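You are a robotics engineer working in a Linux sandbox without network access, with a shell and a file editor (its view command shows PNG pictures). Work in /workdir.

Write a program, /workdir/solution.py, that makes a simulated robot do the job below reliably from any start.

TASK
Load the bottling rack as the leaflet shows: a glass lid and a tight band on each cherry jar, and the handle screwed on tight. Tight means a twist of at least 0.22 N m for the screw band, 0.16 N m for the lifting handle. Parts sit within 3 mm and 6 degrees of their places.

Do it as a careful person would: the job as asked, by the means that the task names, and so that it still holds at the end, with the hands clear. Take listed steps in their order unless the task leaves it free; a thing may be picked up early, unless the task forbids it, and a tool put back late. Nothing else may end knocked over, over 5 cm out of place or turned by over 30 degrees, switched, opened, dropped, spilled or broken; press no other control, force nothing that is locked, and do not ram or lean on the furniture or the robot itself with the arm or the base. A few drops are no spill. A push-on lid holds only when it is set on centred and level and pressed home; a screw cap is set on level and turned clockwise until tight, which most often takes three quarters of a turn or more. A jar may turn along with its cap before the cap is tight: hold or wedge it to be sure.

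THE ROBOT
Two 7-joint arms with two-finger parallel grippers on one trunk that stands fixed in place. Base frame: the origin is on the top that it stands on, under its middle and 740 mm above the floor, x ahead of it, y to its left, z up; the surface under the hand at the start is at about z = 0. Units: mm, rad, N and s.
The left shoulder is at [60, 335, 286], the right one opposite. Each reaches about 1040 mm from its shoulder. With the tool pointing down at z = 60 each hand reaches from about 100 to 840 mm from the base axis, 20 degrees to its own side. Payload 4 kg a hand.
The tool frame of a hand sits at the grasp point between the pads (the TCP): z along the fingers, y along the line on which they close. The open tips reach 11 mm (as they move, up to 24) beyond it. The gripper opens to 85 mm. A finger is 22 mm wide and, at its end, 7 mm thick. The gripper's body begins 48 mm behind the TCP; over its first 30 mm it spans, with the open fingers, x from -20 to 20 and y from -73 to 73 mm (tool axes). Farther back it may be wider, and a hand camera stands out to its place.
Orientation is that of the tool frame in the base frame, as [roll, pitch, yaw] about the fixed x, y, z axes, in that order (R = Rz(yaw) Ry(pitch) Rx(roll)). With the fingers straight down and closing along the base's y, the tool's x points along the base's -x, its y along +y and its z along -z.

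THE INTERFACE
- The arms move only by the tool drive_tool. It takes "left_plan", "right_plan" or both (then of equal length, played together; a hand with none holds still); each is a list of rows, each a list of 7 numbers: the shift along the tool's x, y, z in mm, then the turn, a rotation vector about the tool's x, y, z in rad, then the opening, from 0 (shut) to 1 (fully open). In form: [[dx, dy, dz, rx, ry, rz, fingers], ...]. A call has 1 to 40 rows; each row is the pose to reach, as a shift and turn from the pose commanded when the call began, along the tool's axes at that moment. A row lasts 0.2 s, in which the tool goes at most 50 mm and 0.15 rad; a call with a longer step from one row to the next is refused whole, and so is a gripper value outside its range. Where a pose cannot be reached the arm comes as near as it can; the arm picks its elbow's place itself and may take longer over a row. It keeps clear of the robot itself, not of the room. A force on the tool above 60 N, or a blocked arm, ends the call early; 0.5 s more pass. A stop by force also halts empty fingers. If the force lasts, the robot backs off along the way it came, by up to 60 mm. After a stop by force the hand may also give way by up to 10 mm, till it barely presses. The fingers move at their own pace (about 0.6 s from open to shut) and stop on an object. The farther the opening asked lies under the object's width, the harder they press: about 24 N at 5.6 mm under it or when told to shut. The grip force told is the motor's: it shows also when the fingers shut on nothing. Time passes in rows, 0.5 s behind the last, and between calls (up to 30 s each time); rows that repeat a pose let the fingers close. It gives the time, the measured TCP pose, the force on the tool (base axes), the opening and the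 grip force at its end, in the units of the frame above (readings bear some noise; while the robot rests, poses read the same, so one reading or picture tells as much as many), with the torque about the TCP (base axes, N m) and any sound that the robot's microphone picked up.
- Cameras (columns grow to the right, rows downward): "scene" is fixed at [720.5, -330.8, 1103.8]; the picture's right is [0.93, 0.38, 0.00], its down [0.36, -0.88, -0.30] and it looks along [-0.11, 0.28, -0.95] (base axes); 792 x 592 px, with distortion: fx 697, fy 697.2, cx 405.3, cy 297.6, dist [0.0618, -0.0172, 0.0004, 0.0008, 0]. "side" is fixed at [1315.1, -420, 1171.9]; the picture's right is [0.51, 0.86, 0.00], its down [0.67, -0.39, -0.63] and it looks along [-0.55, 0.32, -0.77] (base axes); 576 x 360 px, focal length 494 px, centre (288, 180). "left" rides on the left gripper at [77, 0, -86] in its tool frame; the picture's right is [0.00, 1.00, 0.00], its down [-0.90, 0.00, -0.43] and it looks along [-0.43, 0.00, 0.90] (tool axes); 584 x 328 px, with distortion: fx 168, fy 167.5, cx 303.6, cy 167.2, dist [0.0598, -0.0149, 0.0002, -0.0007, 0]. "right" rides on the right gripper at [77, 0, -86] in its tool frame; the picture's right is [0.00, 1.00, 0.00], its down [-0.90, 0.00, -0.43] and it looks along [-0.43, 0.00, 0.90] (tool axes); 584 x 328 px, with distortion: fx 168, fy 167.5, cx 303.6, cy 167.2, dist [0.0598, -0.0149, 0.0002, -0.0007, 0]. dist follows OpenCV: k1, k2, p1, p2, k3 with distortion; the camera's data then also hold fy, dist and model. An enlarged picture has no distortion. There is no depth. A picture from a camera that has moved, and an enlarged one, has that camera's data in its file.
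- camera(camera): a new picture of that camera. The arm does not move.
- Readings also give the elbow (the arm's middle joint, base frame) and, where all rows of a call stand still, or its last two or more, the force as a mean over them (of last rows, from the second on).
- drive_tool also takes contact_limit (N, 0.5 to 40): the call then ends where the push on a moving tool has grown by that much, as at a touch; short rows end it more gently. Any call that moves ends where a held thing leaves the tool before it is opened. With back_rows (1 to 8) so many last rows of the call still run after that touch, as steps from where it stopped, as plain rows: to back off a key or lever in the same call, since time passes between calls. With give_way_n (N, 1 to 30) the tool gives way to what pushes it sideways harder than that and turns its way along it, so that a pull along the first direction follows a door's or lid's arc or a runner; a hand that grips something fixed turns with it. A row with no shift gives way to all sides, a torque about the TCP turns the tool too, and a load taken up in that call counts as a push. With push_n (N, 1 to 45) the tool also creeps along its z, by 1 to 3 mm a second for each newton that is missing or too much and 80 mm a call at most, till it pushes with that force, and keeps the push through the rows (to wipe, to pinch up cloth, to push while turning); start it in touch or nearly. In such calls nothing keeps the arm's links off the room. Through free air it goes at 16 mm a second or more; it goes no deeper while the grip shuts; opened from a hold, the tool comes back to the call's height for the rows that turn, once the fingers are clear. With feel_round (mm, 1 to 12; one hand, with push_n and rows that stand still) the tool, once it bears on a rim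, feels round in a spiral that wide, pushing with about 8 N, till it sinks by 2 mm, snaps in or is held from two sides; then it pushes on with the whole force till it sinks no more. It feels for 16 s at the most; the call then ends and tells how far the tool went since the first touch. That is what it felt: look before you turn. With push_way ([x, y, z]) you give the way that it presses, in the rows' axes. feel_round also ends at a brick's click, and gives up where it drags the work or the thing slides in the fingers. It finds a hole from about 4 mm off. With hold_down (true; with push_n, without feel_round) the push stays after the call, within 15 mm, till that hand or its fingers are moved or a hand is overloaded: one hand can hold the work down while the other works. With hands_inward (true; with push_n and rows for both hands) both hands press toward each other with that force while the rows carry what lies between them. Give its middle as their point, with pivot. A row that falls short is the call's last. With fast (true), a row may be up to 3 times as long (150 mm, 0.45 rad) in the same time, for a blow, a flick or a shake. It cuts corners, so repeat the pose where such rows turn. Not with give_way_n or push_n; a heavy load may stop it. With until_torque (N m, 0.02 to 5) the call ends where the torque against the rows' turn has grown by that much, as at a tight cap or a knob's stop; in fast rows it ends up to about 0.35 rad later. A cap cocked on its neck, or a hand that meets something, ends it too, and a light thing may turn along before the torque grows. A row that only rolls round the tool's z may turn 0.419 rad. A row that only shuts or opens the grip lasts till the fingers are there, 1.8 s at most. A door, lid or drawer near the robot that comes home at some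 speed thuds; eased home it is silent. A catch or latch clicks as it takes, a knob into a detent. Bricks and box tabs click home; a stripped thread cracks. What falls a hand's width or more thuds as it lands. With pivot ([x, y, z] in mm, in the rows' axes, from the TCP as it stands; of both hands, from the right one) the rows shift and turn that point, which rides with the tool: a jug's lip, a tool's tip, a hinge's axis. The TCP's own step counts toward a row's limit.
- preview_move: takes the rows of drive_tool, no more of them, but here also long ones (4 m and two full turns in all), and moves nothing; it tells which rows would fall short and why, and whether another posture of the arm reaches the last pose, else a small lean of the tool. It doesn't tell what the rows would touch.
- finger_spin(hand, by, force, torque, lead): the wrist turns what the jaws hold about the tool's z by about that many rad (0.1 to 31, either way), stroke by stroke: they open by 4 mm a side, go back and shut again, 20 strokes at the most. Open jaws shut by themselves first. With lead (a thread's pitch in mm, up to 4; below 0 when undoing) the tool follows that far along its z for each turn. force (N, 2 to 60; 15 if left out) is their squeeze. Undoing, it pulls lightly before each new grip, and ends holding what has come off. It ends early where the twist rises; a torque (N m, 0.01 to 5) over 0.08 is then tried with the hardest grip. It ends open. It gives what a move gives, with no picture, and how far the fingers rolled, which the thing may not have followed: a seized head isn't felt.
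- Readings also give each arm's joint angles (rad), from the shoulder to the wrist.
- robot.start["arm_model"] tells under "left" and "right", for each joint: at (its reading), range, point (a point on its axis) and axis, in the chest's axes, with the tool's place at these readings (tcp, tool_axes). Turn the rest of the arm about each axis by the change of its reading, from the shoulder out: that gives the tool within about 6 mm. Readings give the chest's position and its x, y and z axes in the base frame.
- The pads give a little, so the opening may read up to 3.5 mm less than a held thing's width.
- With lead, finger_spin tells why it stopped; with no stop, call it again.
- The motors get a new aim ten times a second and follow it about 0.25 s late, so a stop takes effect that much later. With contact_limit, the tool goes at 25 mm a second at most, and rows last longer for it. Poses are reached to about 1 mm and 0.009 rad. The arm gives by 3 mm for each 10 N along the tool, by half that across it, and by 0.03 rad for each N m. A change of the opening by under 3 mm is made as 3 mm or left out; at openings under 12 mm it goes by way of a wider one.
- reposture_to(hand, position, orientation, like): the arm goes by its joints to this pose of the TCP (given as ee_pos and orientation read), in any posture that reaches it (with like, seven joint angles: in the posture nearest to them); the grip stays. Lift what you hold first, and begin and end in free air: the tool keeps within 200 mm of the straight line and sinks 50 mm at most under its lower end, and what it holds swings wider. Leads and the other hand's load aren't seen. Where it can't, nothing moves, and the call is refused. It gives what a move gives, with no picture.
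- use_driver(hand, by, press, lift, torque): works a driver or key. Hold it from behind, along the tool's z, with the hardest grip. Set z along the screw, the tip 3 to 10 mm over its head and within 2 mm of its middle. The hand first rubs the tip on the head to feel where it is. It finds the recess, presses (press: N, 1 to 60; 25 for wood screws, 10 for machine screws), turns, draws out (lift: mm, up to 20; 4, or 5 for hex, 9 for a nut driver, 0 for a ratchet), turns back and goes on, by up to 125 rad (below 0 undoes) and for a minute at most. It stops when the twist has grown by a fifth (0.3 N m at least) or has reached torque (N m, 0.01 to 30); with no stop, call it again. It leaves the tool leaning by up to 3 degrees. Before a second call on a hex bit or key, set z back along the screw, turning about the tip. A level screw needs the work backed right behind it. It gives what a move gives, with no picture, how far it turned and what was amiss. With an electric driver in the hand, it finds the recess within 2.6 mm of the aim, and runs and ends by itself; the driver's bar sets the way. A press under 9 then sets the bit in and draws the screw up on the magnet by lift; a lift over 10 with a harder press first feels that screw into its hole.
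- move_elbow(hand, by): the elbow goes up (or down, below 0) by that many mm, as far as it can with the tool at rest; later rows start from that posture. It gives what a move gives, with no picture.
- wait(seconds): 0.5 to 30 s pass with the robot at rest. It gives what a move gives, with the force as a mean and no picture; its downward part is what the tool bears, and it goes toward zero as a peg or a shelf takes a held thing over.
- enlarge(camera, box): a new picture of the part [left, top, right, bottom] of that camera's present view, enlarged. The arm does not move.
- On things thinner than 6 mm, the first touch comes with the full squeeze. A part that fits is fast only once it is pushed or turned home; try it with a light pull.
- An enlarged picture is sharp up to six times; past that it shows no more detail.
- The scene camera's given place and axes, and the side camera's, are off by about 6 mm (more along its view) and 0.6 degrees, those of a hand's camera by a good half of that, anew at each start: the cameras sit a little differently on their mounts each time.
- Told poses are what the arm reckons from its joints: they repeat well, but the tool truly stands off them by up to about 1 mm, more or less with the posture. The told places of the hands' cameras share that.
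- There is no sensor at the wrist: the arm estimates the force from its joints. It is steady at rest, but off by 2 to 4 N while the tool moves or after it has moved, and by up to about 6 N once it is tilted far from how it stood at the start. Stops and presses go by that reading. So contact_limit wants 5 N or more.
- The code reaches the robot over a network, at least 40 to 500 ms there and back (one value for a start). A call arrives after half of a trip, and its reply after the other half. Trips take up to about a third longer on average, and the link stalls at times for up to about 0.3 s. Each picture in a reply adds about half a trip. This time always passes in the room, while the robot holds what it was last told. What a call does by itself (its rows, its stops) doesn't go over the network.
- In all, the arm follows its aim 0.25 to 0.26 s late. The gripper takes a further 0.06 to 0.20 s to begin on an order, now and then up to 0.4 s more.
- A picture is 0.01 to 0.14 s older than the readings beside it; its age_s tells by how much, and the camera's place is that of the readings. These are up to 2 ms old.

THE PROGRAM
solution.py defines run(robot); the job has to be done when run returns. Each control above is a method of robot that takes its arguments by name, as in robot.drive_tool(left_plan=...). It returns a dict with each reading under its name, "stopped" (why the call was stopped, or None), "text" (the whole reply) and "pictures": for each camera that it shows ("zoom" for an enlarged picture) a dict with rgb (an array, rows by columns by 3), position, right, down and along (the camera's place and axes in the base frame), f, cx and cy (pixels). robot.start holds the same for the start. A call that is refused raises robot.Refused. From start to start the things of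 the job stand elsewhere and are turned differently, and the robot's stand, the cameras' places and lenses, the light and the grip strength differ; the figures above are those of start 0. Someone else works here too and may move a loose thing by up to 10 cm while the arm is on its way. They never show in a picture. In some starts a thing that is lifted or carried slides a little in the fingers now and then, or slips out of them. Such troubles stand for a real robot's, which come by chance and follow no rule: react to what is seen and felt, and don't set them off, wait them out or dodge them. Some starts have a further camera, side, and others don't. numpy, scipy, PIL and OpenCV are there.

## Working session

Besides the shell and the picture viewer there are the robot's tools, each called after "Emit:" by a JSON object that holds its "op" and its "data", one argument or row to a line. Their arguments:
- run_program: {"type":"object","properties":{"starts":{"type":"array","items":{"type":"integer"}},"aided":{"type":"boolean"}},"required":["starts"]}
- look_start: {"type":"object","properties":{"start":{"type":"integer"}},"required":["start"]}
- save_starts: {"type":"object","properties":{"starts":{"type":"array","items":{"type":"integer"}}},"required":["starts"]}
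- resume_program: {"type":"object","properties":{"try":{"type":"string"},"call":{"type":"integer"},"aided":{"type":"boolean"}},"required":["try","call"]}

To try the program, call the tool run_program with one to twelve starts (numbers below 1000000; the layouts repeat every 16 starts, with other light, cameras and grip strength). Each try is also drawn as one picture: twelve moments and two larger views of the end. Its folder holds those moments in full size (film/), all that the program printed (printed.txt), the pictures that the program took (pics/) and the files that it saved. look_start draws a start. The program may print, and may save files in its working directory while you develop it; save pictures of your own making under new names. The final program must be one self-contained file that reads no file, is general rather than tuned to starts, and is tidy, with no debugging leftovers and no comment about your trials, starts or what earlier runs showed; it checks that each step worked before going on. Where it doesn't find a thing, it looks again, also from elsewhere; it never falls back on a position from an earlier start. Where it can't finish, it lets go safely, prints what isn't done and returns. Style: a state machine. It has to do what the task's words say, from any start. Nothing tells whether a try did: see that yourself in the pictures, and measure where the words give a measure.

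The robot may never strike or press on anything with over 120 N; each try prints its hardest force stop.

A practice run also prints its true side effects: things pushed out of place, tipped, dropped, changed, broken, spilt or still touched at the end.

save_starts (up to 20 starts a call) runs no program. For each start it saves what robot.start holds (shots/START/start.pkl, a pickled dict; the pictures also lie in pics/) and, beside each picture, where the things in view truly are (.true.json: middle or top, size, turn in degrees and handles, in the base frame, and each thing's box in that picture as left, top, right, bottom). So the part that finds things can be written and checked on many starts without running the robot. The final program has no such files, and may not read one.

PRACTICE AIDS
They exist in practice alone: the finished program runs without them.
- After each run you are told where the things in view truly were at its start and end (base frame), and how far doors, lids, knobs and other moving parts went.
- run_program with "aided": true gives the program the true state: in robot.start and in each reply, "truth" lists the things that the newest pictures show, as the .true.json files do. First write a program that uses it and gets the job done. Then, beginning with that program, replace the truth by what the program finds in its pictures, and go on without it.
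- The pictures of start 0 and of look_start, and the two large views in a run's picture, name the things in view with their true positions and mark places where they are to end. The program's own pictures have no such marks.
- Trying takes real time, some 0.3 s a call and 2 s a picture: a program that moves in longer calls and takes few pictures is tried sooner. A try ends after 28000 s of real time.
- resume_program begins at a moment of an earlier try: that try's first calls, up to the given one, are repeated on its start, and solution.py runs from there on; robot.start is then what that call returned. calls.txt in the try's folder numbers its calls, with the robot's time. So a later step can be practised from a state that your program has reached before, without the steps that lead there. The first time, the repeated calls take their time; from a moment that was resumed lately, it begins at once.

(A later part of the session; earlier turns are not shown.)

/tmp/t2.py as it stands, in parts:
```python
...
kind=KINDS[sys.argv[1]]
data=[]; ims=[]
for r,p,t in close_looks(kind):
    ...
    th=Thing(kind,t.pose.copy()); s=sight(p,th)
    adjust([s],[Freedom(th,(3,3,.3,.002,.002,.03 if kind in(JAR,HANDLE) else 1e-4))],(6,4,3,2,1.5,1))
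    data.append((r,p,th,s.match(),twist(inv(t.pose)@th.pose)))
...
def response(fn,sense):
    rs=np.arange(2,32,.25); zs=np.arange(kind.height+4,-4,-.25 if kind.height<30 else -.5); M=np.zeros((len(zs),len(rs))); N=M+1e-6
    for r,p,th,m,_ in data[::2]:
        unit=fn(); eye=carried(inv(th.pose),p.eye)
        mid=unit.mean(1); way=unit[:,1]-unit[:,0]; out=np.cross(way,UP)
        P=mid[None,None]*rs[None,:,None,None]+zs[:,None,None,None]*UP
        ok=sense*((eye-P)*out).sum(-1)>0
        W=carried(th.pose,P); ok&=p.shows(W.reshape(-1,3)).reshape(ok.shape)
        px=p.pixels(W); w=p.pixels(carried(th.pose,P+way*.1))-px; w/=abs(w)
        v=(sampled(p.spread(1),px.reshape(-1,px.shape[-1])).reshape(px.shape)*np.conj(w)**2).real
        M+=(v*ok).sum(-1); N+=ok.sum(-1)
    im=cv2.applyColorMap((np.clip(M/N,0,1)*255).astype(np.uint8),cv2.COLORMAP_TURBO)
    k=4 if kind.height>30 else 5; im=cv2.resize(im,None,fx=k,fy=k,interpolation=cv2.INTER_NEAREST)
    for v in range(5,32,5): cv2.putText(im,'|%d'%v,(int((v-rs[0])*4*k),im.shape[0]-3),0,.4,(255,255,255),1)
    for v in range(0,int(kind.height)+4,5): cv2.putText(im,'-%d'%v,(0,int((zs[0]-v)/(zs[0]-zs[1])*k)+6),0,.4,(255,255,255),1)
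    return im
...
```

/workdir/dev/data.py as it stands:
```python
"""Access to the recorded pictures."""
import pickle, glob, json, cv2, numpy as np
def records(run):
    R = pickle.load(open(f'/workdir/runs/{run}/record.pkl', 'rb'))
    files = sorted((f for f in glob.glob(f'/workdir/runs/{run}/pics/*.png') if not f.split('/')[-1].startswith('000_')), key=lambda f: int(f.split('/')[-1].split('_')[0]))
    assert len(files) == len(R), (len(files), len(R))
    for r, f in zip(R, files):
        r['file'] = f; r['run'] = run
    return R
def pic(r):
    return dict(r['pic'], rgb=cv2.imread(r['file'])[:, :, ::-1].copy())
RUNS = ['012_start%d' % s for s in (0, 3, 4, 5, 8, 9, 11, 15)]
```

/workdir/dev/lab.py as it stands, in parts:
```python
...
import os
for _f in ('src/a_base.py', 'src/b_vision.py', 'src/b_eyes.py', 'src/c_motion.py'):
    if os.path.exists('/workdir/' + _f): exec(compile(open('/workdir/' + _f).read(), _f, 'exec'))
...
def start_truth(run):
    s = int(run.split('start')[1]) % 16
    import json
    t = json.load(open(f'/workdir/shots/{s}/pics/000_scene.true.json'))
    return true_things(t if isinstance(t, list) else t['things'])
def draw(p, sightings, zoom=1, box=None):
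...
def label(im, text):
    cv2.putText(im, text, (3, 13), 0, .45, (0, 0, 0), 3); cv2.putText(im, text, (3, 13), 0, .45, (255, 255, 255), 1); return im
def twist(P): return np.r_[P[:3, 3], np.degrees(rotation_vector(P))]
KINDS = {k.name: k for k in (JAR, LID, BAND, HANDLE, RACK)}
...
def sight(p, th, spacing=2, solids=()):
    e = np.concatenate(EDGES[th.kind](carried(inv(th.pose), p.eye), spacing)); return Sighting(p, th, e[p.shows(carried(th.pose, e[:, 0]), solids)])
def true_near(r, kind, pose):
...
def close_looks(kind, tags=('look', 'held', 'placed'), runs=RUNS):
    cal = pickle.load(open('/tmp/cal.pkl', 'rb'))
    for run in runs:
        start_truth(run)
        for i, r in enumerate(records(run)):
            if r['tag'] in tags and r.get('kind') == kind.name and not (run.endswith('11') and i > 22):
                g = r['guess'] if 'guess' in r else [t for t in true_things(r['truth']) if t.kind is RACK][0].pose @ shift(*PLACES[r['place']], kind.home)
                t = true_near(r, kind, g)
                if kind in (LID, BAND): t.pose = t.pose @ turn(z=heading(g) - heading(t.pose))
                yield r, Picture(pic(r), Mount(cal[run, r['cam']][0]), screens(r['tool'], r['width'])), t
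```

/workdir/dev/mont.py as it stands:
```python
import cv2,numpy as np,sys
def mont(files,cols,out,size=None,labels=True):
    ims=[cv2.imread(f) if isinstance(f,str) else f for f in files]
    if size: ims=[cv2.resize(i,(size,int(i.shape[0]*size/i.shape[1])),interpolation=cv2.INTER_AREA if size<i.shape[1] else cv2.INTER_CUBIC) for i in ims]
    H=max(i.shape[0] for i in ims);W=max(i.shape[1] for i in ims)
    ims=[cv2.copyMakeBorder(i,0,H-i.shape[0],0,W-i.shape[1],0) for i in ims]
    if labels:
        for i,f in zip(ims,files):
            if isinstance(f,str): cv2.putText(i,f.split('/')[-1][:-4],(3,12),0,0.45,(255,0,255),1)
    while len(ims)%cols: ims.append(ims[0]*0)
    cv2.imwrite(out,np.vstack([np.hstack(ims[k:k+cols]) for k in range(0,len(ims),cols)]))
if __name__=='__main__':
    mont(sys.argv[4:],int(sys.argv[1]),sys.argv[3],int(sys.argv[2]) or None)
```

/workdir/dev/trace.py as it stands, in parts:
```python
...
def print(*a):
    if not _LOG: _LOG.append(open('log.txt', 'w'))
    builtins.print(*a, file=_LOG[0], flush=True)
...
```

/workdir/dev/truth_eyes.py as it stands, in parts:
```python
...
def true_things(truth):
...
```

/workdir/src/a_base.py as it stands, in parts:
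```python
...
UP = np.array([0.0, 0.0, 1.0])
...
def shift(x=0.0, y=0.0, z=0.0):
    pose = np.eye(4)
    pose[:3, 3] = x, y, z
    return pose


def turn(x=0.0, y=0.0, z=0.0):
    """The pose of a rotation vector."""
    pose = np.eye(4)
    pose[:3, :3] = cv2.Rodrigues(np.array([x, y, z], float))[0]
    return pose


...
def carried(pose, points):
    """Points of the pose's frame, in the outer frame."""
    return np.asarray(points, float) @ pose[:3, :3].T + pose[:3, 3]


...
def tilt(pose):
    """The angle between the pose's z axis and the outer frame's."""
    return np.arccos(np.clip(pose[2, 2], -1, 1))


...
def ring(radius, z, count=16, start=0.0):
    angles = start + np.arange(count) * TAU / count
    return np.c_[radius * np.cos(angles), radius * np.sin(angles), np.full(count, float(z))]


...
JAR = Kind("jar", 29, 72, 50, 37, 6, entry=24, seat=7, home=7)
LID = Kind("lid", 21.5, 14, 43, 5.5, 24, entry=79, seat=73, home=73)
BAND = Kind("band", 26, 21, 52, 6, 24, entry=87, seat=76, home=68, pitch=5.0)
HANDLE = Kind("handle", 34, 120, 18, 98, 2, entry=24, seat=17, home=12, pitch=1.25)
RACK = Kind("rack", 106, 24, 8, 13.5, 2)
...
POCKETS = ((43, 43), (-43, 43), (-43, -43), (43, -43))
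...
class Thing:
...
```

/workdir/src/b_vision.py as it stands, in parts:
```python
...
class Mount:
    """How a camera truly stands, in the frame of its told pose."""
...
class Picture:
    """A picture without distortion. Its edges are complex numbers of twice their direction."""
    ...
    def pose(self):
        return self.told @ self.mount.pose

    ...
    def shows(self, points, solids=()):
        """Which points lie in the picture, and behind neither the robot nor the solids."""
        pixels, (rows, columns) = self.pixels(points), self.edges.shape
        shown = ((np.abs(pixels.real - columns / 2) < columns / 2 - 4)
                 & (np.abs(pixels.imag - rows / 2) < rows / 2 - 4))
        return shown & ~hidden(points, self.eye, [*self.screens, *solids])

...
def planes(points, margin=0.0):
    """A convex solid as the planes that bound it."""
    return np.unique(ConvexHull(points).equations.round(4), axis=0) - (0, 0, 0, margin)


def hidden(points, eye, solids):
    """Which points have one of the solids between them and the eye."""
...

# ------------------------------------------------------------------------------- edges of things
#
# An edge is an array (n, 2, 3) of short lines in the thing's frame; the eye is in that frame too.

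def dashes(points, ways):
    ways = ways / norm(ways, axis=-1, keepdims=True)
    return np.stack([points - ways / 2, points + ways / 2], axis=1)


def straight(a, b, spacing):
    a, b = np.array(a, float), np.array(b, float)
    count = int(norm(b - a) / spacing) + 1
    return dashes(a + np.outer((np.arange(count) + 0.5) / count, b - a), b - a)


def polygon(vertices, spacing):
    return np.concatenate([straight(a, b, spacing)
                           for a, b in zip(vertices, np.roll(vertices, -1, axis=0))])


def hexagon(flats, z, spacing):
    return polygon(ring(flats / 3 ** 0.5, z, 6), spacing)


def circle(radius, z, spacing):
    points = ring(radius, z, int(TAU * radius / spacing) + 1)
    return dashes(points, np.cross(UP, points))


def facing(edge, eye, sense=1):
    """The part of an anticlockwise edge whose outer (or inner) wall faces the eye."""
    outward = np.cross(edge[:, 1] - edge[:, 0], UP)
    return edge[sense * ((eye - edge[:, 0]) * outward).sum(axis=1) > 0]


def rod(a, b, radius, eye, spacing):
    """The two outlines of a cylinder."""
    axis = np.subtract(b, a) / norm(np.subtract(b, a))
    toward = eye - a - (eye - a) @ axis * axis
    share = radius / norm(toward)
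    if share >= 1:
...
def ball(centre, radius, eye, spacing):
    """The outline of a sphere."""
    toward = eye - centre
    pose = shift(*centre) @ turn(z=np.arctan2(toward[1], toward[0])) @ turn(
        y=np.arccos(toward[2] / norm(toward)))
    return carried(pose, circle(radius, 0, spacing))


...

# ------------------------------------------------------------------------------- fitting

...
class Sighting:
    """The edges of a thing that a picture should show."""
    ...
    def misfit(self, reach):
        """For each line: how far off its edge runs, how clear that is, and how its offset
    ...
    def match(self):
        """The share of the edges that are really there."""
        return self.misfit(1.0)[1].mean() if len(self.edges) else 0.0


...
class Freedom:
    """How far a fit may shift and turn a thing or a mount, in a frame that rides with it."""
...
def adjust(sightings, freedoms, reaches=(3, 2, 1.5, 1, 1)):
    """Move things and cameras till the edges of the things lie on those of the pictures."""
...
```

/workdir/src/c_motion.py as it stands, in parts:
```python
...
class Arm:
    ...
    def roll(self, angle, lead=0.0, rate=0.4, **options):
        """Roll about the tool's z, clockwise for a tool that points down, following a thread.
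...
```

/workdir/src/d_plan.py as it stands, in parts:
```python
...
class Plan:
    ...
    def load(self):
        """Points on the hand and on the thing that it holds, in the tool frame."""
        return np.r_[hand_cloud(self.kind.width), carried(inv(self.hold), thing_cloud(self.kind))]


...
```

View /tmp/m.png

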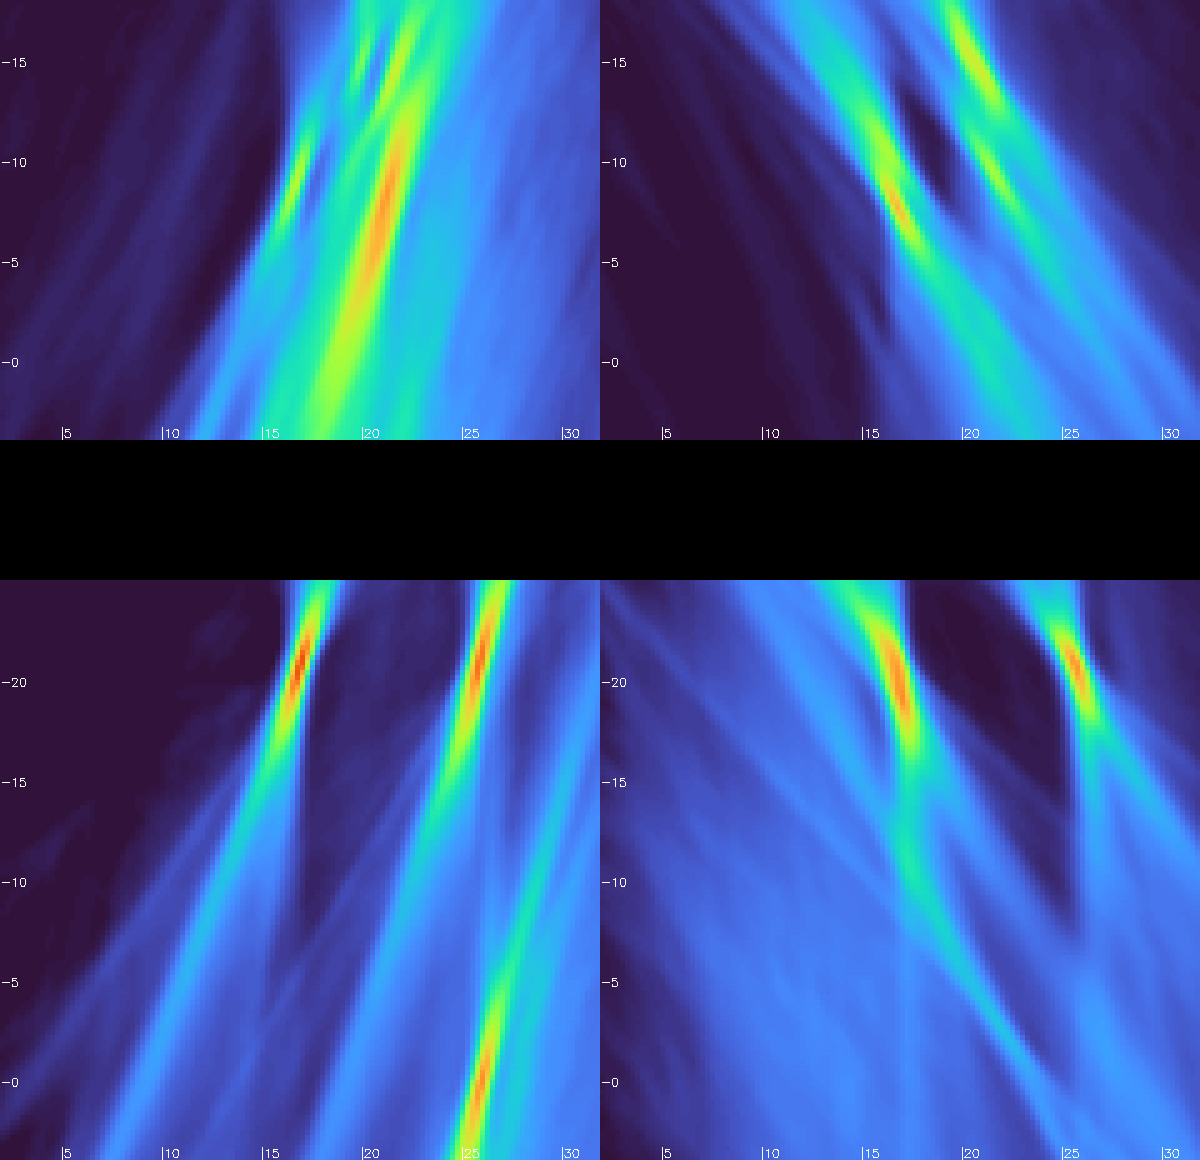

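View /tmp/m_jar.png

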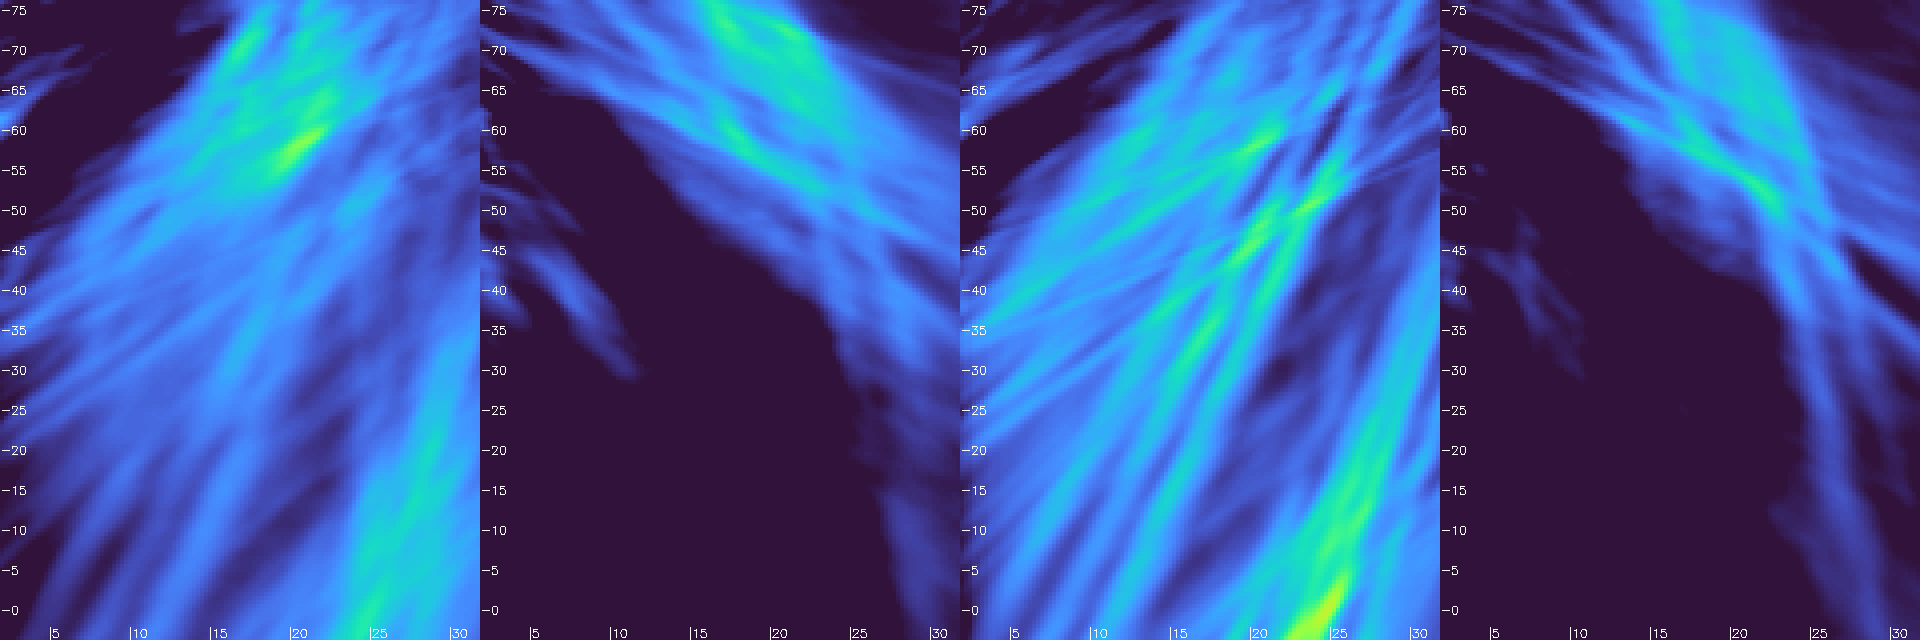

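```bash
cd /workdir; cat > /tmp/t3.py <<'E'
exec(open('/workdir/dev/lab.py').read())
kind=KINDS[sys.argv[1]]; pick=eval(sys.argv[2]); ims=[]
for i,(r,p,t) in enumerate(close_looks(kind,runs=['012_start4','012_start9'])):
    if i not in pick: continue
    th=Thing(kind,t.pose.copy()); s=sight(p,th)
    adjust([s],[Freedom(th,(1,1,.3,.002,.002,.01 if kind in(JAR,HANDLE) else 1e-4))],(3,2,1.5,1))
    ims.append(label(draw(p,[s],3,600),'%s %s %.2f'%(r['tag'],twist(inv(t.pose)@th.pose),s.match())))
mont(ims,3,'/tmp/m.png')
E
python3 /tmp/t3.py jar "(0,1,4,16,17,21)"
```

```text
(no output)
```

View /tmp/m.png

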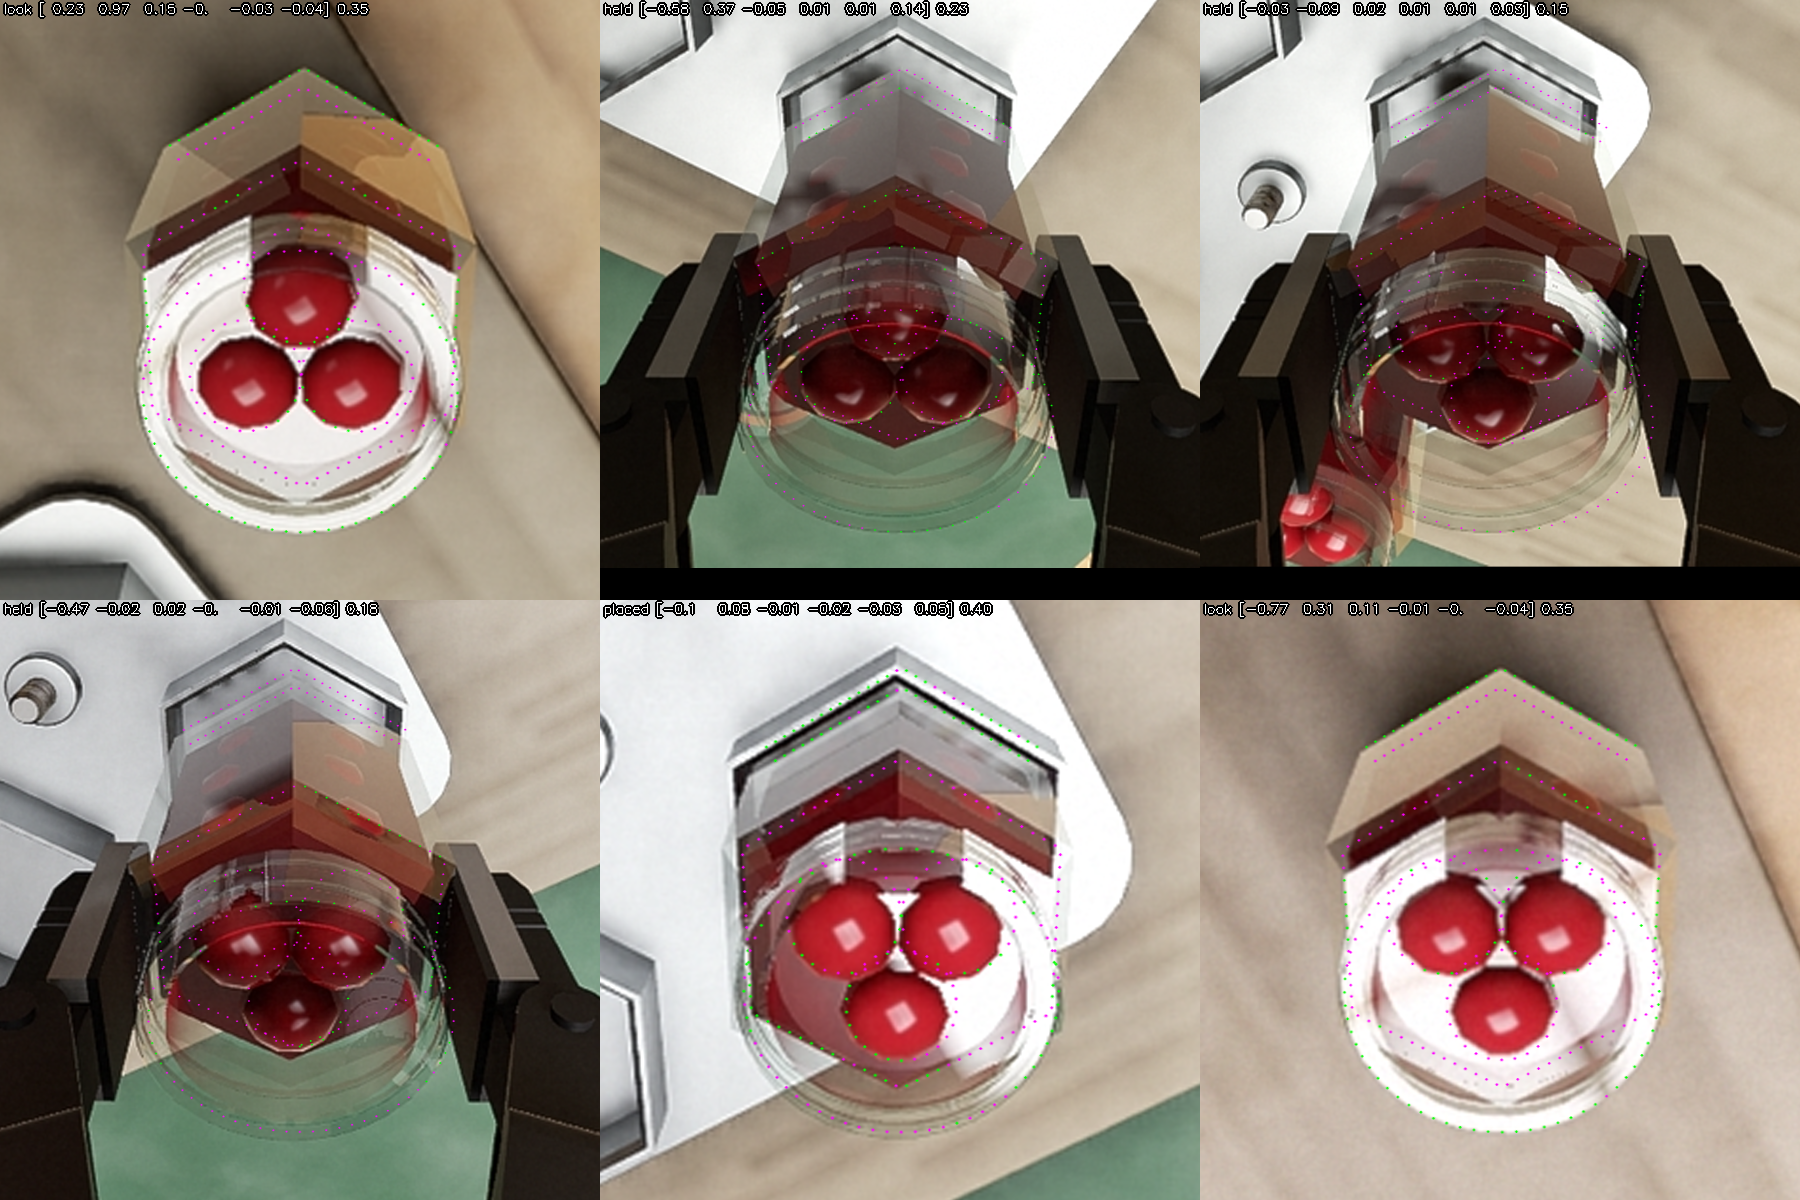

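```bash
cd /workdir; cat >> dev/lab.py <<'E'
def bundle(fn, params, items, spread, rounds=4, reach=(2, 1.5, 1, 1)):
    """Fit the parameters of edge function fn(params, eye) -> list of edges; items are (picture, thing)."""
    params = np.array(params, float)
    for rnd in range(rounds):
        A = np.eye(len(params)) * 1.0; b = np.zeros(len(params)); fam = []
        for p, th in items:
            eye = carried(inv(th.pose), p.eye); parts = fn(params, eye); e = np.concatenate(parts)
            ok = p.shows(carried(th.pose, e[:, 0])); s = Sighting(p, th, e[ok])
            if spread is not None: adjust([s], [Freedom(th, spread)], reach[-2:])
            off, c, sl = s.misfit(reach[min(rnd, len(reach) - 1)]); J = []
            for k in range(len(params)):
                q = params.copy(); q[k] += 1e-5; e2 = np.concatenate(fn(q, eye))
                J.append(((e2 - e)[ok].mean(1) @ th.pose[:3, :3].T * sl).sum(1) / 1e-5 if e2.shape == e.shape else np.zeros(ok.sum()))
            J = np.array(J).T; w = c / (1 + off ** 2); A += J.T * w @ J; b += J.T * w @ off
            ids = np.concatenate([np.full(len(x), i) for i, x in enumerate(parts)])[ok]
            fam.append([c[ids == i].mean() if (ids == i).any() else np.nan for i in range(len(parts))])
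        params += np.linalg.solve(A, b) * 1.3
        print(params, np.nanmean(fam, 0) if rnd == rounds - 1 else '')
    return params
E
cat > /tmp/t4.py <<'E'
exec(open('/workdir/dev/lab.py').read())
def fn(q,eye): return [np.concatenate([ball(c,q[2],eye,1.5) for c in ring(q[0],q[1],3)]), facing(hexagon(50,0,2),eye), facing(circle(q[3],72,2),eye,-1)]
q=[8.5,55,7,21]; items=[]
for r,p,t in close_looks(JAR):
    if tilt(t.pose)>0.02: continue
    best=None
    for a in (0,np.pi/3):
        th=Thing(JAR,t.pose@turn(z=a)); e=np.concatenate(fn(q,carried(inv(th.pose),p.eye))); s=Sighting(p,th,e[p.shows(carried(th.pose,e[:,0]))])
        adjust([s],[Freedom(th,(1,1,.3,.002,.002,.01))],(4,3,2,1.5,1))
        if best is None or s.match()>best[0]: best=s.match(),th
    items.append((p,best[1],r['tag']))
bundle(fn,q,[i[:2] for i in items],(1,1,.1,.001,.001,.01),6)
pickle.dump([i[1].pose for i in items],open('/tmp/jarposes.pkl','wb'))
E
python3 /tmp/t4.py
python3 - <<'E'
s=open('/tmp/t2.py').read()
s=s.replace("data=[]; ims=[]","data=[]; ims=[]; JP=pickle.load(open('/tmp/jarposes.pkl','rb'))")
s=s.replace("    adjust([s],[Freedom(th,(3,3,.3,.002,.002,.03 if kind in(JAR,HANDLE) else 1e-4))],(6,4,3,2,1.5,1))","    th.pose=JP[len(data)]")
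s=s.replace("data[::2]","data").replace("np.arange(2,32,.25)","np.arange(12,32,.25)").replace("range(5,32,5)","range(15,32,5)").replace("k=4 if","k=5 if").replace("np.clip(M/N,0,1)","np.clip(M/N*1.3,0,1)")
open('/tmp/t2b.py','w').write(s)
E
python3 /tmp/t2b.py jar
```

```text
[ 8.59 55.17  7.04 21.01] 
[ 8.65 55.28  7.07 21.02] 
[ 8.69 55.34  7.09 21.02] 
[ 8.72 55.4   7.11 21.03] 
[ 8.74 55.45  7.13 21.03] 
[ 8.75 55.48  7.15 21.04] [0.3  0.61 0.35]
120 [0.13 0.21 0.25 0.31] [ 0.82  0.82  0.18  0.07  0.07 19.92] [-0.11 -0.41  0.14  0.04 -0.01  7.38]
```

View /tmp/m_jar.png

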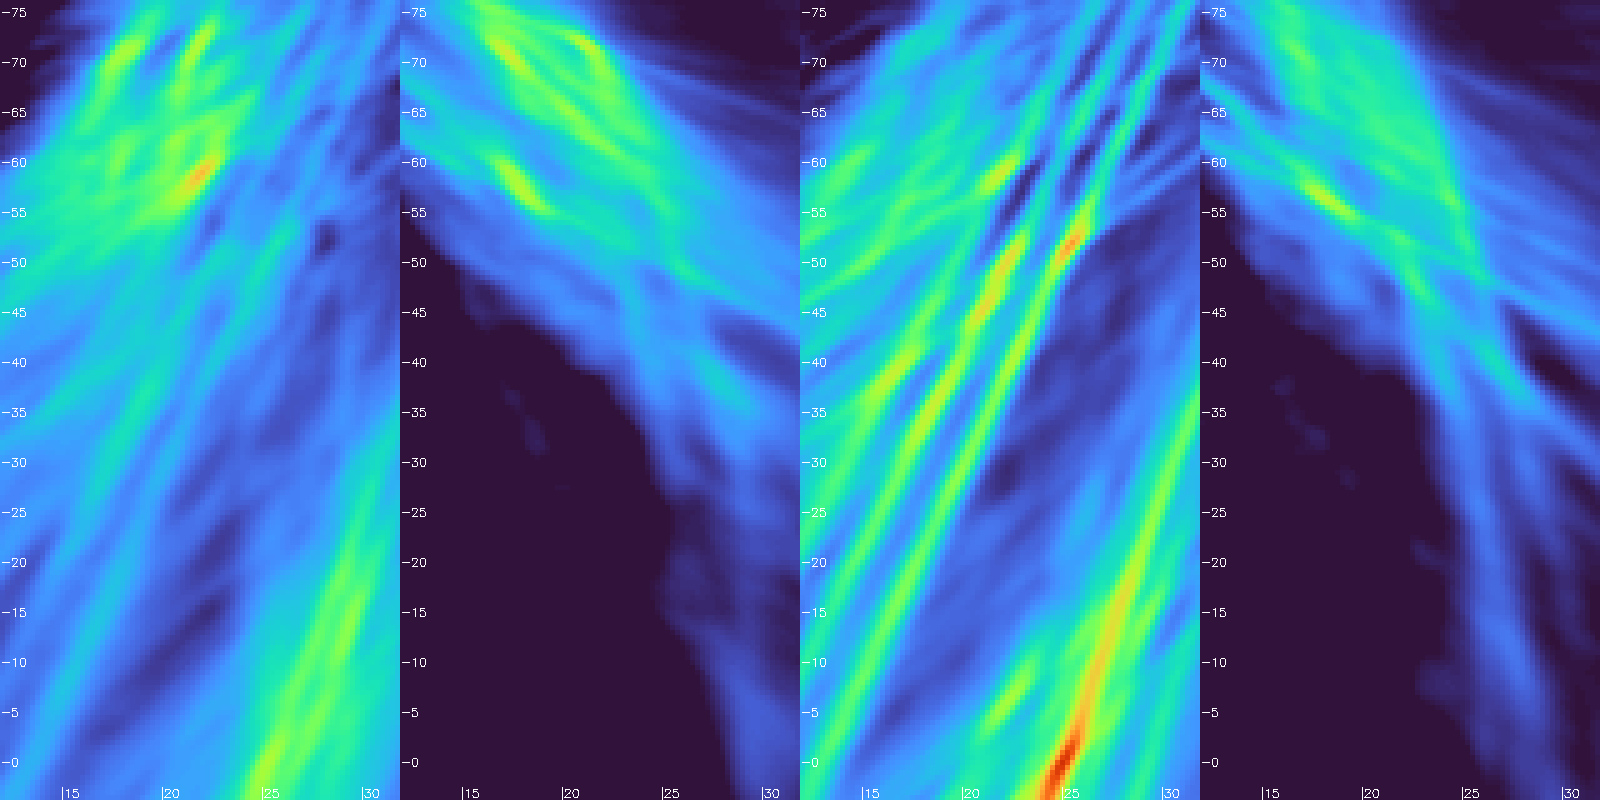

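```bash
cd /workdir; cat > /tmp/t5.py <<'E'
exec(open('/workdir/dev/lab.py').read())
which=sys.argv[1]
def flanks(flats,z0,z1,eye,sp):
    V=ring(flats/3**.5,0,6); E=np.stack([V,np.roll(V,-1,0)],1); f=((eye-V)*np.cross(E[:,1]-E[:,0],UP)).sum(1)>0
    return np.concatenate([np.zeros((0,2,3))]+[straight(V[k]+z0*UP,V[k]+z1*UP,sp) for k in range(6) if f[k]!=f[k-1]])
if which=='jar':
    def fn(q,eye):
        return [np.concatenate([ball(c,q[2],eye,2) for c in ring(q[0],q[1],3)]), facing(hexagon(50,0,2),eye), circle(q[3],72,2), circle(q[4],q[5],2),
            facing(circle(q[6],q[7],2),eye), facing(hexagon(q[8],q[9],2),eye,-1), facing(hexagon(50,q[10],2),eye), facing(hexagon(q[11],q[12],2),eye), facing(hexagon(q[11],q[13],2),eye),
            flanks(50,0,50,eye,2), flanks(q[11],6,49,eye,2),facing(hexagon(q[8],q[9],2),eye),facing(hexagon(q[11],q[12],2),eye,-1),facing(hexagon(50,q[10],2),eye,-1)]
    JP=pickle.load(open('/tmp/jarposes.pkl','rb')); items=[];tags=[]
    for r,p,t in close_looks(JAR):
        if tilt(t.pose)<=0.02: items.append((p,Thing(JAR,JP[len(items)]))); tags.append(r['tag'])
    q=bundle(fn,[8.8,55.7,7.2,21.3,17.5,71.5,21.5,58.5,36,56.5,51.5,44,49,6],items,(1,1,.1,.001,.001,.01),7)
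    for tag in ('look','held','placed'): print(tag); bundle(fn,q,[i for i,t in zip(items,tags) if t==tag],(1,1,.1,.001,.001,.01),1,(1,))
else:
    kind=KINDS[which]; items=[]; tags=[]
    if which=='lid':
        fn=lambda q,eye:[circle(q[0],q[1],2),circle(q[2],q[3],2),facing(circle(q[4],q[5],2),eye),facing(circle(q[4],q[6],2),eye,-1),facing(circle(q[4],q[6],2),eye),facing(circle(q[2],0,2),eye)]; q=[21.3,14,16.5,8.5,21.3,6,8.5]
    if which=='band':
        fn=lambda q,eye:[circle(q[0],q[1],2),circle(q[2],q[1],2),facing(circle(q[0],q[3],2),eye),facing(circle(q[2],q[4],2),eye,-1),rod((0,0,0),(0,0,20),q[0],eye,2)]; q=[25.8,20.6,16.8,0,17]
    for r,p,t in close_looks(kind):
        th=Thing(kind,t.pose.copy()); e=np.concatenate(fn(q,carried(inv(th.pose),p.eye))); s=Sighting(p,th,e[p.shows(carried(th.pose,e[:,0]))])
        adjust([s],[Freedom(th,(1,1,.3,.002,.002,1e-4))],(5,4,3,2,1.5,1))
        if tilt(t.pose)<.02: items.append((p,th)); tags.append(r['tag'])
    q=bundle(fn,q,items,(1,1,.1,.001,.001,1e-4),5)
    for tag in ('look','held','placed'): print(tag); bundle(fn,q,[i for i,t in zip(items,tags) if t==tag],(1,1,.1,.001,.001,.01),1,(1,))
E
(python3 /tmp/t5.py lid; python3 /tmp/t5.py band) > /tmp/o1 & python3 /tmp/t5.py jar | tail -8; wait; grep -v '\] $' /tmp/o1;  python3 /tmp/t3.py handle "(0,1,2,3,4,5)"
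```

```text
[ 8.66 56.04  7.27 21.47 17.46 70.96 21.79 59.25 36.44 56.71 51.63 44.19 49.79  6.35] 
[ 8.65 56.05  7.27 21.47 17.46 70.96 21.8  59.27 36.46 56.71 51.66 44.18 49.85  6.38] [0.32 0.52 0.41 0.41 0.56 0.41 0.65 0.45 0.36 0.36 0.44 0.27 0.33 0.25]
look
[ 8.63 55.99  7.29 21.48 17.44 70.97 21.78 59.32 36.45 56.65 51.76 44.14 49.98  6.46] [0.36 0.59 0.47 0.47 0.63 0.49 0.73 0.45 0.23 0.47 0.51 0.26 0.4  0.27]
held
[ 8.66 56.06  7.27 21.46 17.47 70.97 21.77 59.25 36.48 56.73 51.64 44.26 49.87  6.44] [0.19 0.34 0.29 0.27 0.45 0.35 0.51 0.33 0.43 0.19 0.46 0.34 0.15 0.17]
placed
[ 8.63 56.24  7.25 21.47 17.48 70.91 21.83 59.2  36.54 56.79 51.73 44.11 50.01  6.21] [0.45 0.62 0.49 0.51 0.59 0.35 0.71 0.64 0.48 0.4  0.27 0.21 0.44 0.32]
[21.25 13.82 16.46  8.08 21.51  7.38  9.26] [0.5  0.54 0.58 0.48 0.64 0.27]
look
[21.23 13.78 16.47  8.03 21.49  7.41  9.28] [0.55 0.58 0.54 0.55 0.82 0.34]
held
[21.27 13.86 16.45  8.07 21.54  7.41  9.25] [0.49 0.52 0.62 0.48 0.51 0.2 ]
placed
[21.28 13.63 16.44  8.19 21.53  7.8   9.16] [0.43 0.49 0.58 0.42 0.58 0.25]
[25.64 20.61 16.78 -0.72 18.98] [0.85 0.82 0.66 0.65 0.64]
look
[25.63 20.56 16.73 -0.83 19.7 ] [0.94 0.92 0.8  0.69 0.73]
held
[25.63 20.63 16.83 -0.7  18.82] [0.75 0.71 0.6  0.51 0.5 ]
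placed
[25.67 20.66 16.74 -0.61 18.84] [0.82 0.77 0.54 0.79 0.71]
```

View /tmp/m.png

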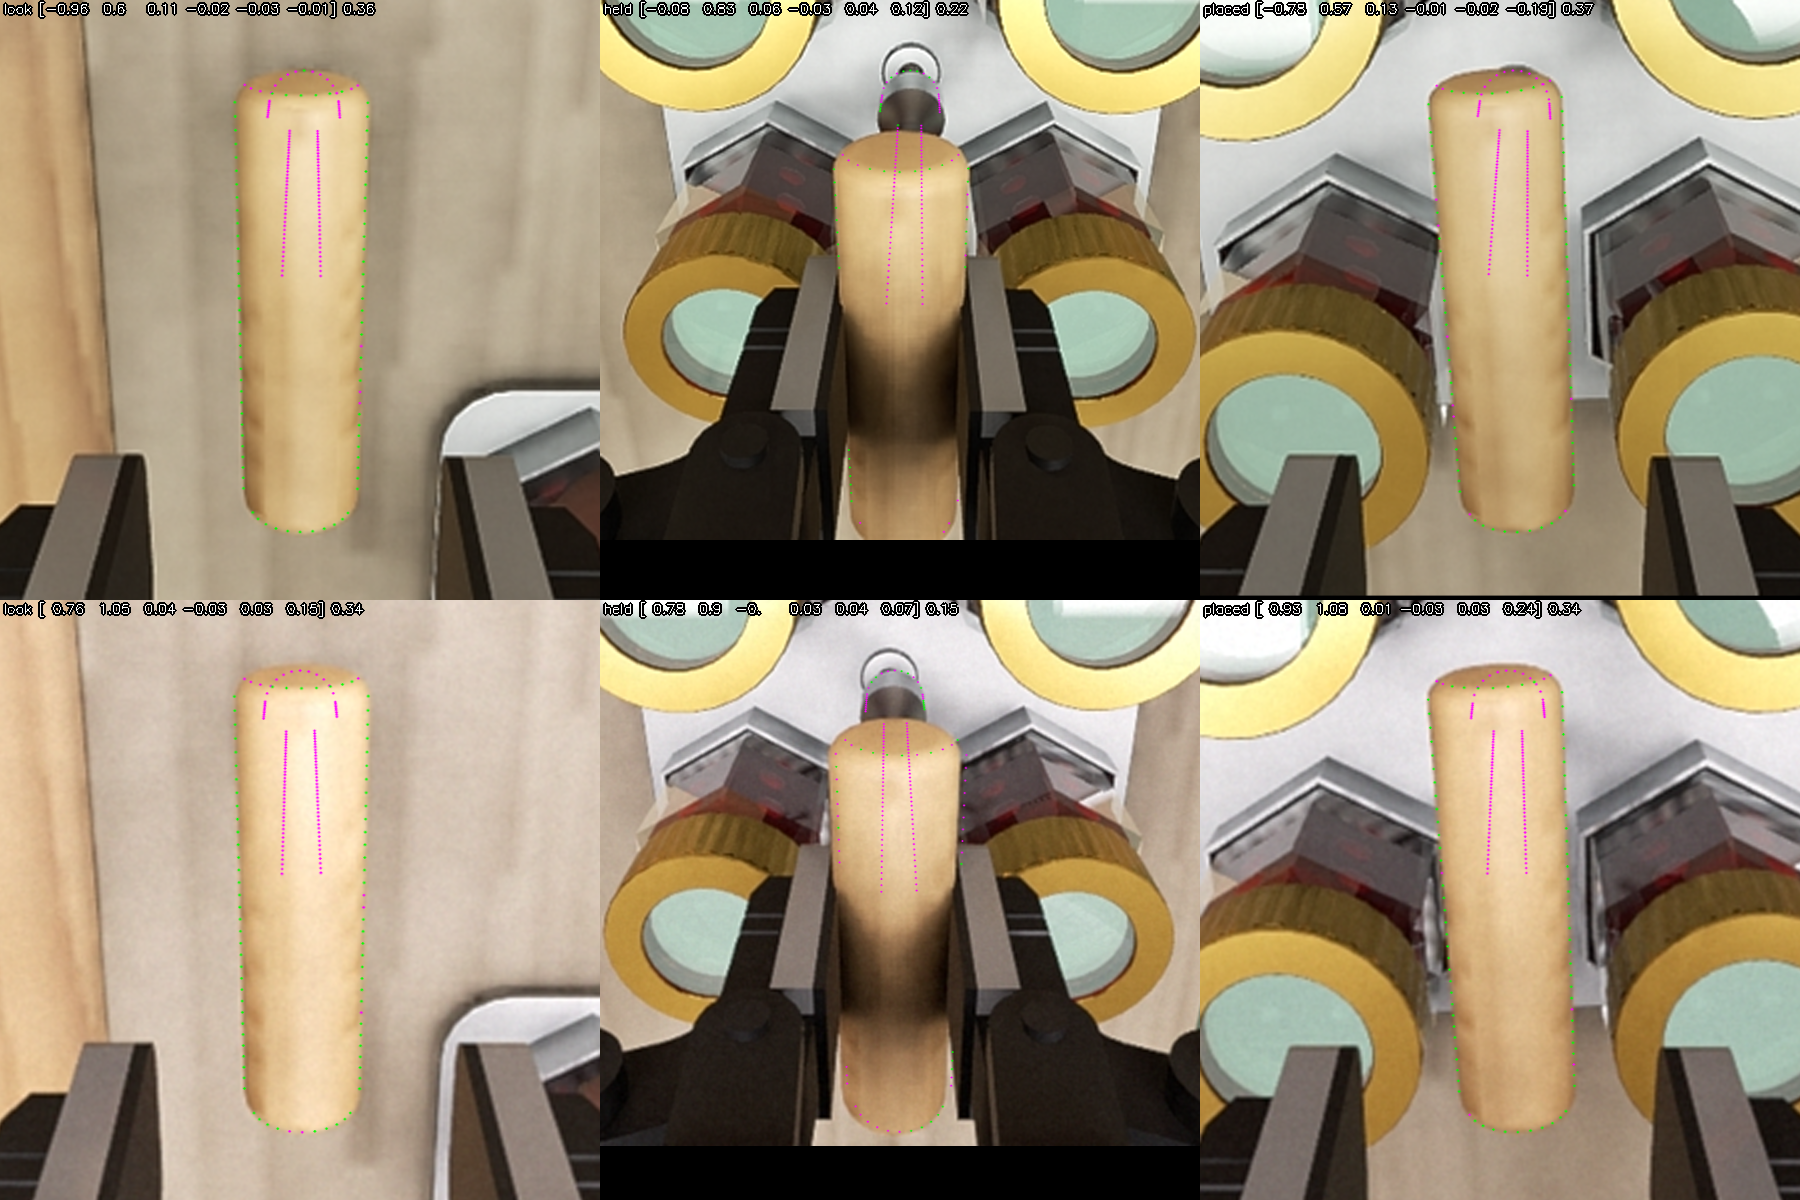

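```bash
cd /workdir; python3 - <<'E'
s=open('src/b_vision.py').read()
a=s.index('# ------------------------------------------------------------------------------- edges of things')
b=s.index('# ------------------------------------------------------------------------------- fitting')
new='''# ------------------------------------------------------------------------------- edges of things
#
# An edge is a row of vertices in the thing's frame, and the eye is given in that frame too.
# For fitting, edges are cut into lines: an array (n, 2, 3) of the ends of 1 mm dashes.

def dashes(vertices, spacing):
    """Lines at even spaces round a closed polygon."""
    sides = np.roll(vertices, -1, axis=0) - vertices
    lengths = norm(sides, axis=1) + 1e-9
    run = np.cumsum(lengths)
    count = int(run[-1] / spacing) + 1
    places = (np.arange(count) + 0.5) * run[-1] / count
    k = np.searchsorted(run, places)
    ways = sides[k] / lengths[k, None]
    middles = vertices[k] + ways * (places - run[k] + lengths[k])[:, None]
    return np.stack([middles - ways / 2, middles + ways / 2], axis=1)


def circle(radius, z):
    return ring(radius, z, 60)


def hexagon(flats, z):
    return ring(flats / 3 ** 0.5, z, 6)


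def rounded_square(half, radius, z):
    rim = circle(radius, z)
    return rim + (half - radius) * np.sign(np.roll(rim, -1, axis=0) + rim) * (1, 1, 0)


def lathed(*profile):
    """Points on a body of revolution, from pairs of radius and height."""
    return np.concatenate([ring(radius, z, 24) for radius, z in profile])


def contour(points, eye):
    """The outline of the convex body of the points."""
    rays = points - eye
    axes = np.linalg.svd(rays.mean(axis=0)[None])[2]
    flat = (rays @ axes[1:].T / (rays @ axes[:1].T)).astype(np.float32)
    return points[cv2.convexHull(flat, returnPoints=False)[:, 0]]


def facing(lines, eye, sense=1):
    """The part of an anticlockwise edge whose outer (or inner) wall faces the eye."""
    way, toward = lines[:, 1] - lines[:, 0], eye - lines[:, 0]
    return lines[sense * (toward[:, 0] * way[:, 1] - toward[:, 1] * way[:, 0]) > 0]


def unhidden(lines, eye, solids):
    return lines[~hidden(lines[:, 0], eye, solids)]


CHERRIES = [lathed(*[(7.3 * np.cos(angle), 56 + 7.3 * np.sin(angle))
                     for angle in np.linspace(-1.2, 1.5, 10)]) + centre for centre in ring(8.65, 0, 3)]
GLASS = np.r_[hexagon(50, 0), hexagon(50, 51.7)]
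SYRUP = np.r_[hexagon(44.2, 6.3), hexagon(44.2, 50), hexagon(36.5, 56.7)]
BAR = carried(shift(z=111) @ turn(y=np.pi / 2), lathed(
    (6.5, -34), (8.3, -33.2), (9, -31.5), (9, 31.5), (8.3, 33.2), (6.5, 34)))
STEM = lathed((3, 20), (3, 104))
SOCKET = lathed((8, 0), (8, 16))


def jar_lines(eye, cut):
    return [cut(circle(21.5, 72)), cut(circle(17.5, 71)), facing(cut(circle(21.8, 59.3)), eye),
            facing(cut(hexagon(50, 51.7)), eye), facing(cut(hexagon(44.2, 50)), eye),
            cut(contour(GLASS, eye)), cut(contour(SYRUP, eye)),
            *(cut(contour(cherry, eye)) for cherry in CHERRIES)]


def lid_lines(eye, cut):
    return [cut(circle(21.25, 14)), cut(circle(16.45, 8.3)), cut(circle(21.5, 9.4)),
            facing(cut(circle(21.5, 7.5)), eye)]


def band_lines(eye, cut):
    return [cut(contour(np.r_[circle(25.7, 0), circle(25.7, 21)], eye)), cut(circle(16.8, 21)),
            facing(cut(circle(25.65, 21)), eye)]


def handle_lines(eye, cut):
    bar, stem, socket = (cut(contour(points, eye)) for points in (BAR, STEM, SOCKET))
    return [bar, unhidden(np.r_[stem, socket], eye, [BAR_PLANES])]


def rack_lines(eye, cut):
    lines = [cut(rounded_square(80, 17, 7)), cut(circle(9, 12))]
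    for pocket in POCKETS:
        there = eye - (*pocket, 0)
        lines += [edge + (*pocket, 0) for edge in (
            facing(cut(hexagon(57.5, 23)), there), facing(cut(hexagon(57.5, 7)), there),
            cut(hexagon(55, 23)), facing(cut(hexagon(51.5, 7)), there, -1))]
    return lines


BAR_PLANES = planes(BAR)
LINES = {RACK: rack_lines, JAR: jar_lines, LID: lid_lines, BAND: band_lines, HANDLE: handle_lines}


'''
open('src/b_vision.py','w').write(s[:a]+new+s[b:])
s=open('dev/lab.py').read()
s=s.replace("EDGES[th.kind](carried(inv(th.pose), p.eye), spacing)","LINES[th.kind](carried(inv(th.pose), p.eye), lambda v: dashes(v, spacing))")
open('dev/lab.py','w').write(s)
E
cat > /tmp/t6.py <<'E'
exec(open('/workdir/dev/lab.py').read())
cal=pickle.load(open('/tmp/cal.pkl','rb')); cut=lambda v: dashes(v,2)
def cutn(v,n):
    L=norm(np.roll(v,-1,0)-v,axis=1).sum(); return dashes(v,L/(n-.5))
def fn(q,eye):
    out=[cutn(rounded_square(80,q[0],q[1]),300),cutn(circle(q[9],q[10]),28),cutn(circle(q[11],24),12)]; fam=[[] for _ in range(6)]
    for sx,sy in ((1,1),(-1,1),(-1,-1),(1,-1)):
        o=np.array([sx*q[2],sy*q[2],0]); t=eye-o
        for k,e in enumerate((facing(cutn(hexagon(q[3],q[4]),96),t),facing(cutn(hexagon(q[3],q[1]),96),t),facing(cutn(hexagon(q[5],q[4]),96),t,-1),facing(cutn(hexagon(q[5],q[4]),96),t),facing(cutn(hexagon(q[6],q[1]),96),t,-1),facing(cutn(hexagon(q[3],q[4]),96),t,-1))): fam[k].append(e+o)
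    return out+[np.concatenate(f) for f in fam]
q=[17,7,43,57.5,23,55,51.5,0,0,9,12,4]; groups=[]
for (run,side),(M,P) in cal.items():
    c=[r for r in records(run) if r['tag']=='calib' and r['cam']==side]
    if any(c[0]['stacks']): continue
    m=Mount(M); groups.append((m,Thing(RACK,P),[Picture(pic(r),m) for r in c]))
for it in range(3):
    for m,th,ps in groups:
        S=[]
        for p in ps:
            e=np.concatenate(fn(q,carried(inv(th.pose),p.eye))); S.append(Sighting(p,th,e[p.shows(carried(th.pose,e[:,0]))]))
        adjust(S,[Freedom(m,(4,4,4,.01,.01,.01)),Freedom(th,(10,10,0.01,0.001,0.001,.1))],(1.5,1))
    q=bundle(fn,q,[(p,th) for m,th,ps in groups for p in ps],None,2,(1.5,1))
ims=[]
for run in RUNS:
    start_truth(run)
    for r in records(run):
        if r['tag']=='calib':
            p=Picture(pic(r),Mount(cal[run,r['cam']][0])); h=[t for t in true_things(r['truth']) if t.kind is HANDLE]
            if h and p.shows(carried(h[0].pose,[(0,0,0),(0,0,60)])).all(): ims.append(draw(p,[sight(p,h[0],4)],3,450))
print(len(ims)); mont(ims[:4],4,'/tmp/m.png')
E
python3 /tmp/t6.py
```

```text
[18.77  7.34 43.08 57.24 22.39 54.41 51.76  0.    0.    9.49 11.29  3.87] 
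[18.6   7.3  43.09 57.13 22.33 54.38 51.75  0.    0.    9.53 10.79  3.84] [0.91 0.86 0.42 0.65 0.72 0.92 0.63 0.78 0.2 ]
[18.54  7.29 43.06 56.77 22.1  54.45 51.82  0.    0.    9.54 10.8   3.66] 
[18.52  7.26 43.06 56.62 21.81 54.53 51.82  0.    0.    9.54 10.79  3.53] [0.91 0.87 0.44 0.63 0.72 0.92 0.61 0.78 0.31]
[18.46  7.3  43.01 56.15 21.59 54.67 51.92  0.    0.    9.53 11.09  3.17] 
[18.43  7.29 43.   55.97 21.46 54.71 51.92  0.    0.    9.53 11.13  2.72] [0.91 0.87 0.64 0.63 0.7  0.86 0.58 0.78 0.59]
8
```

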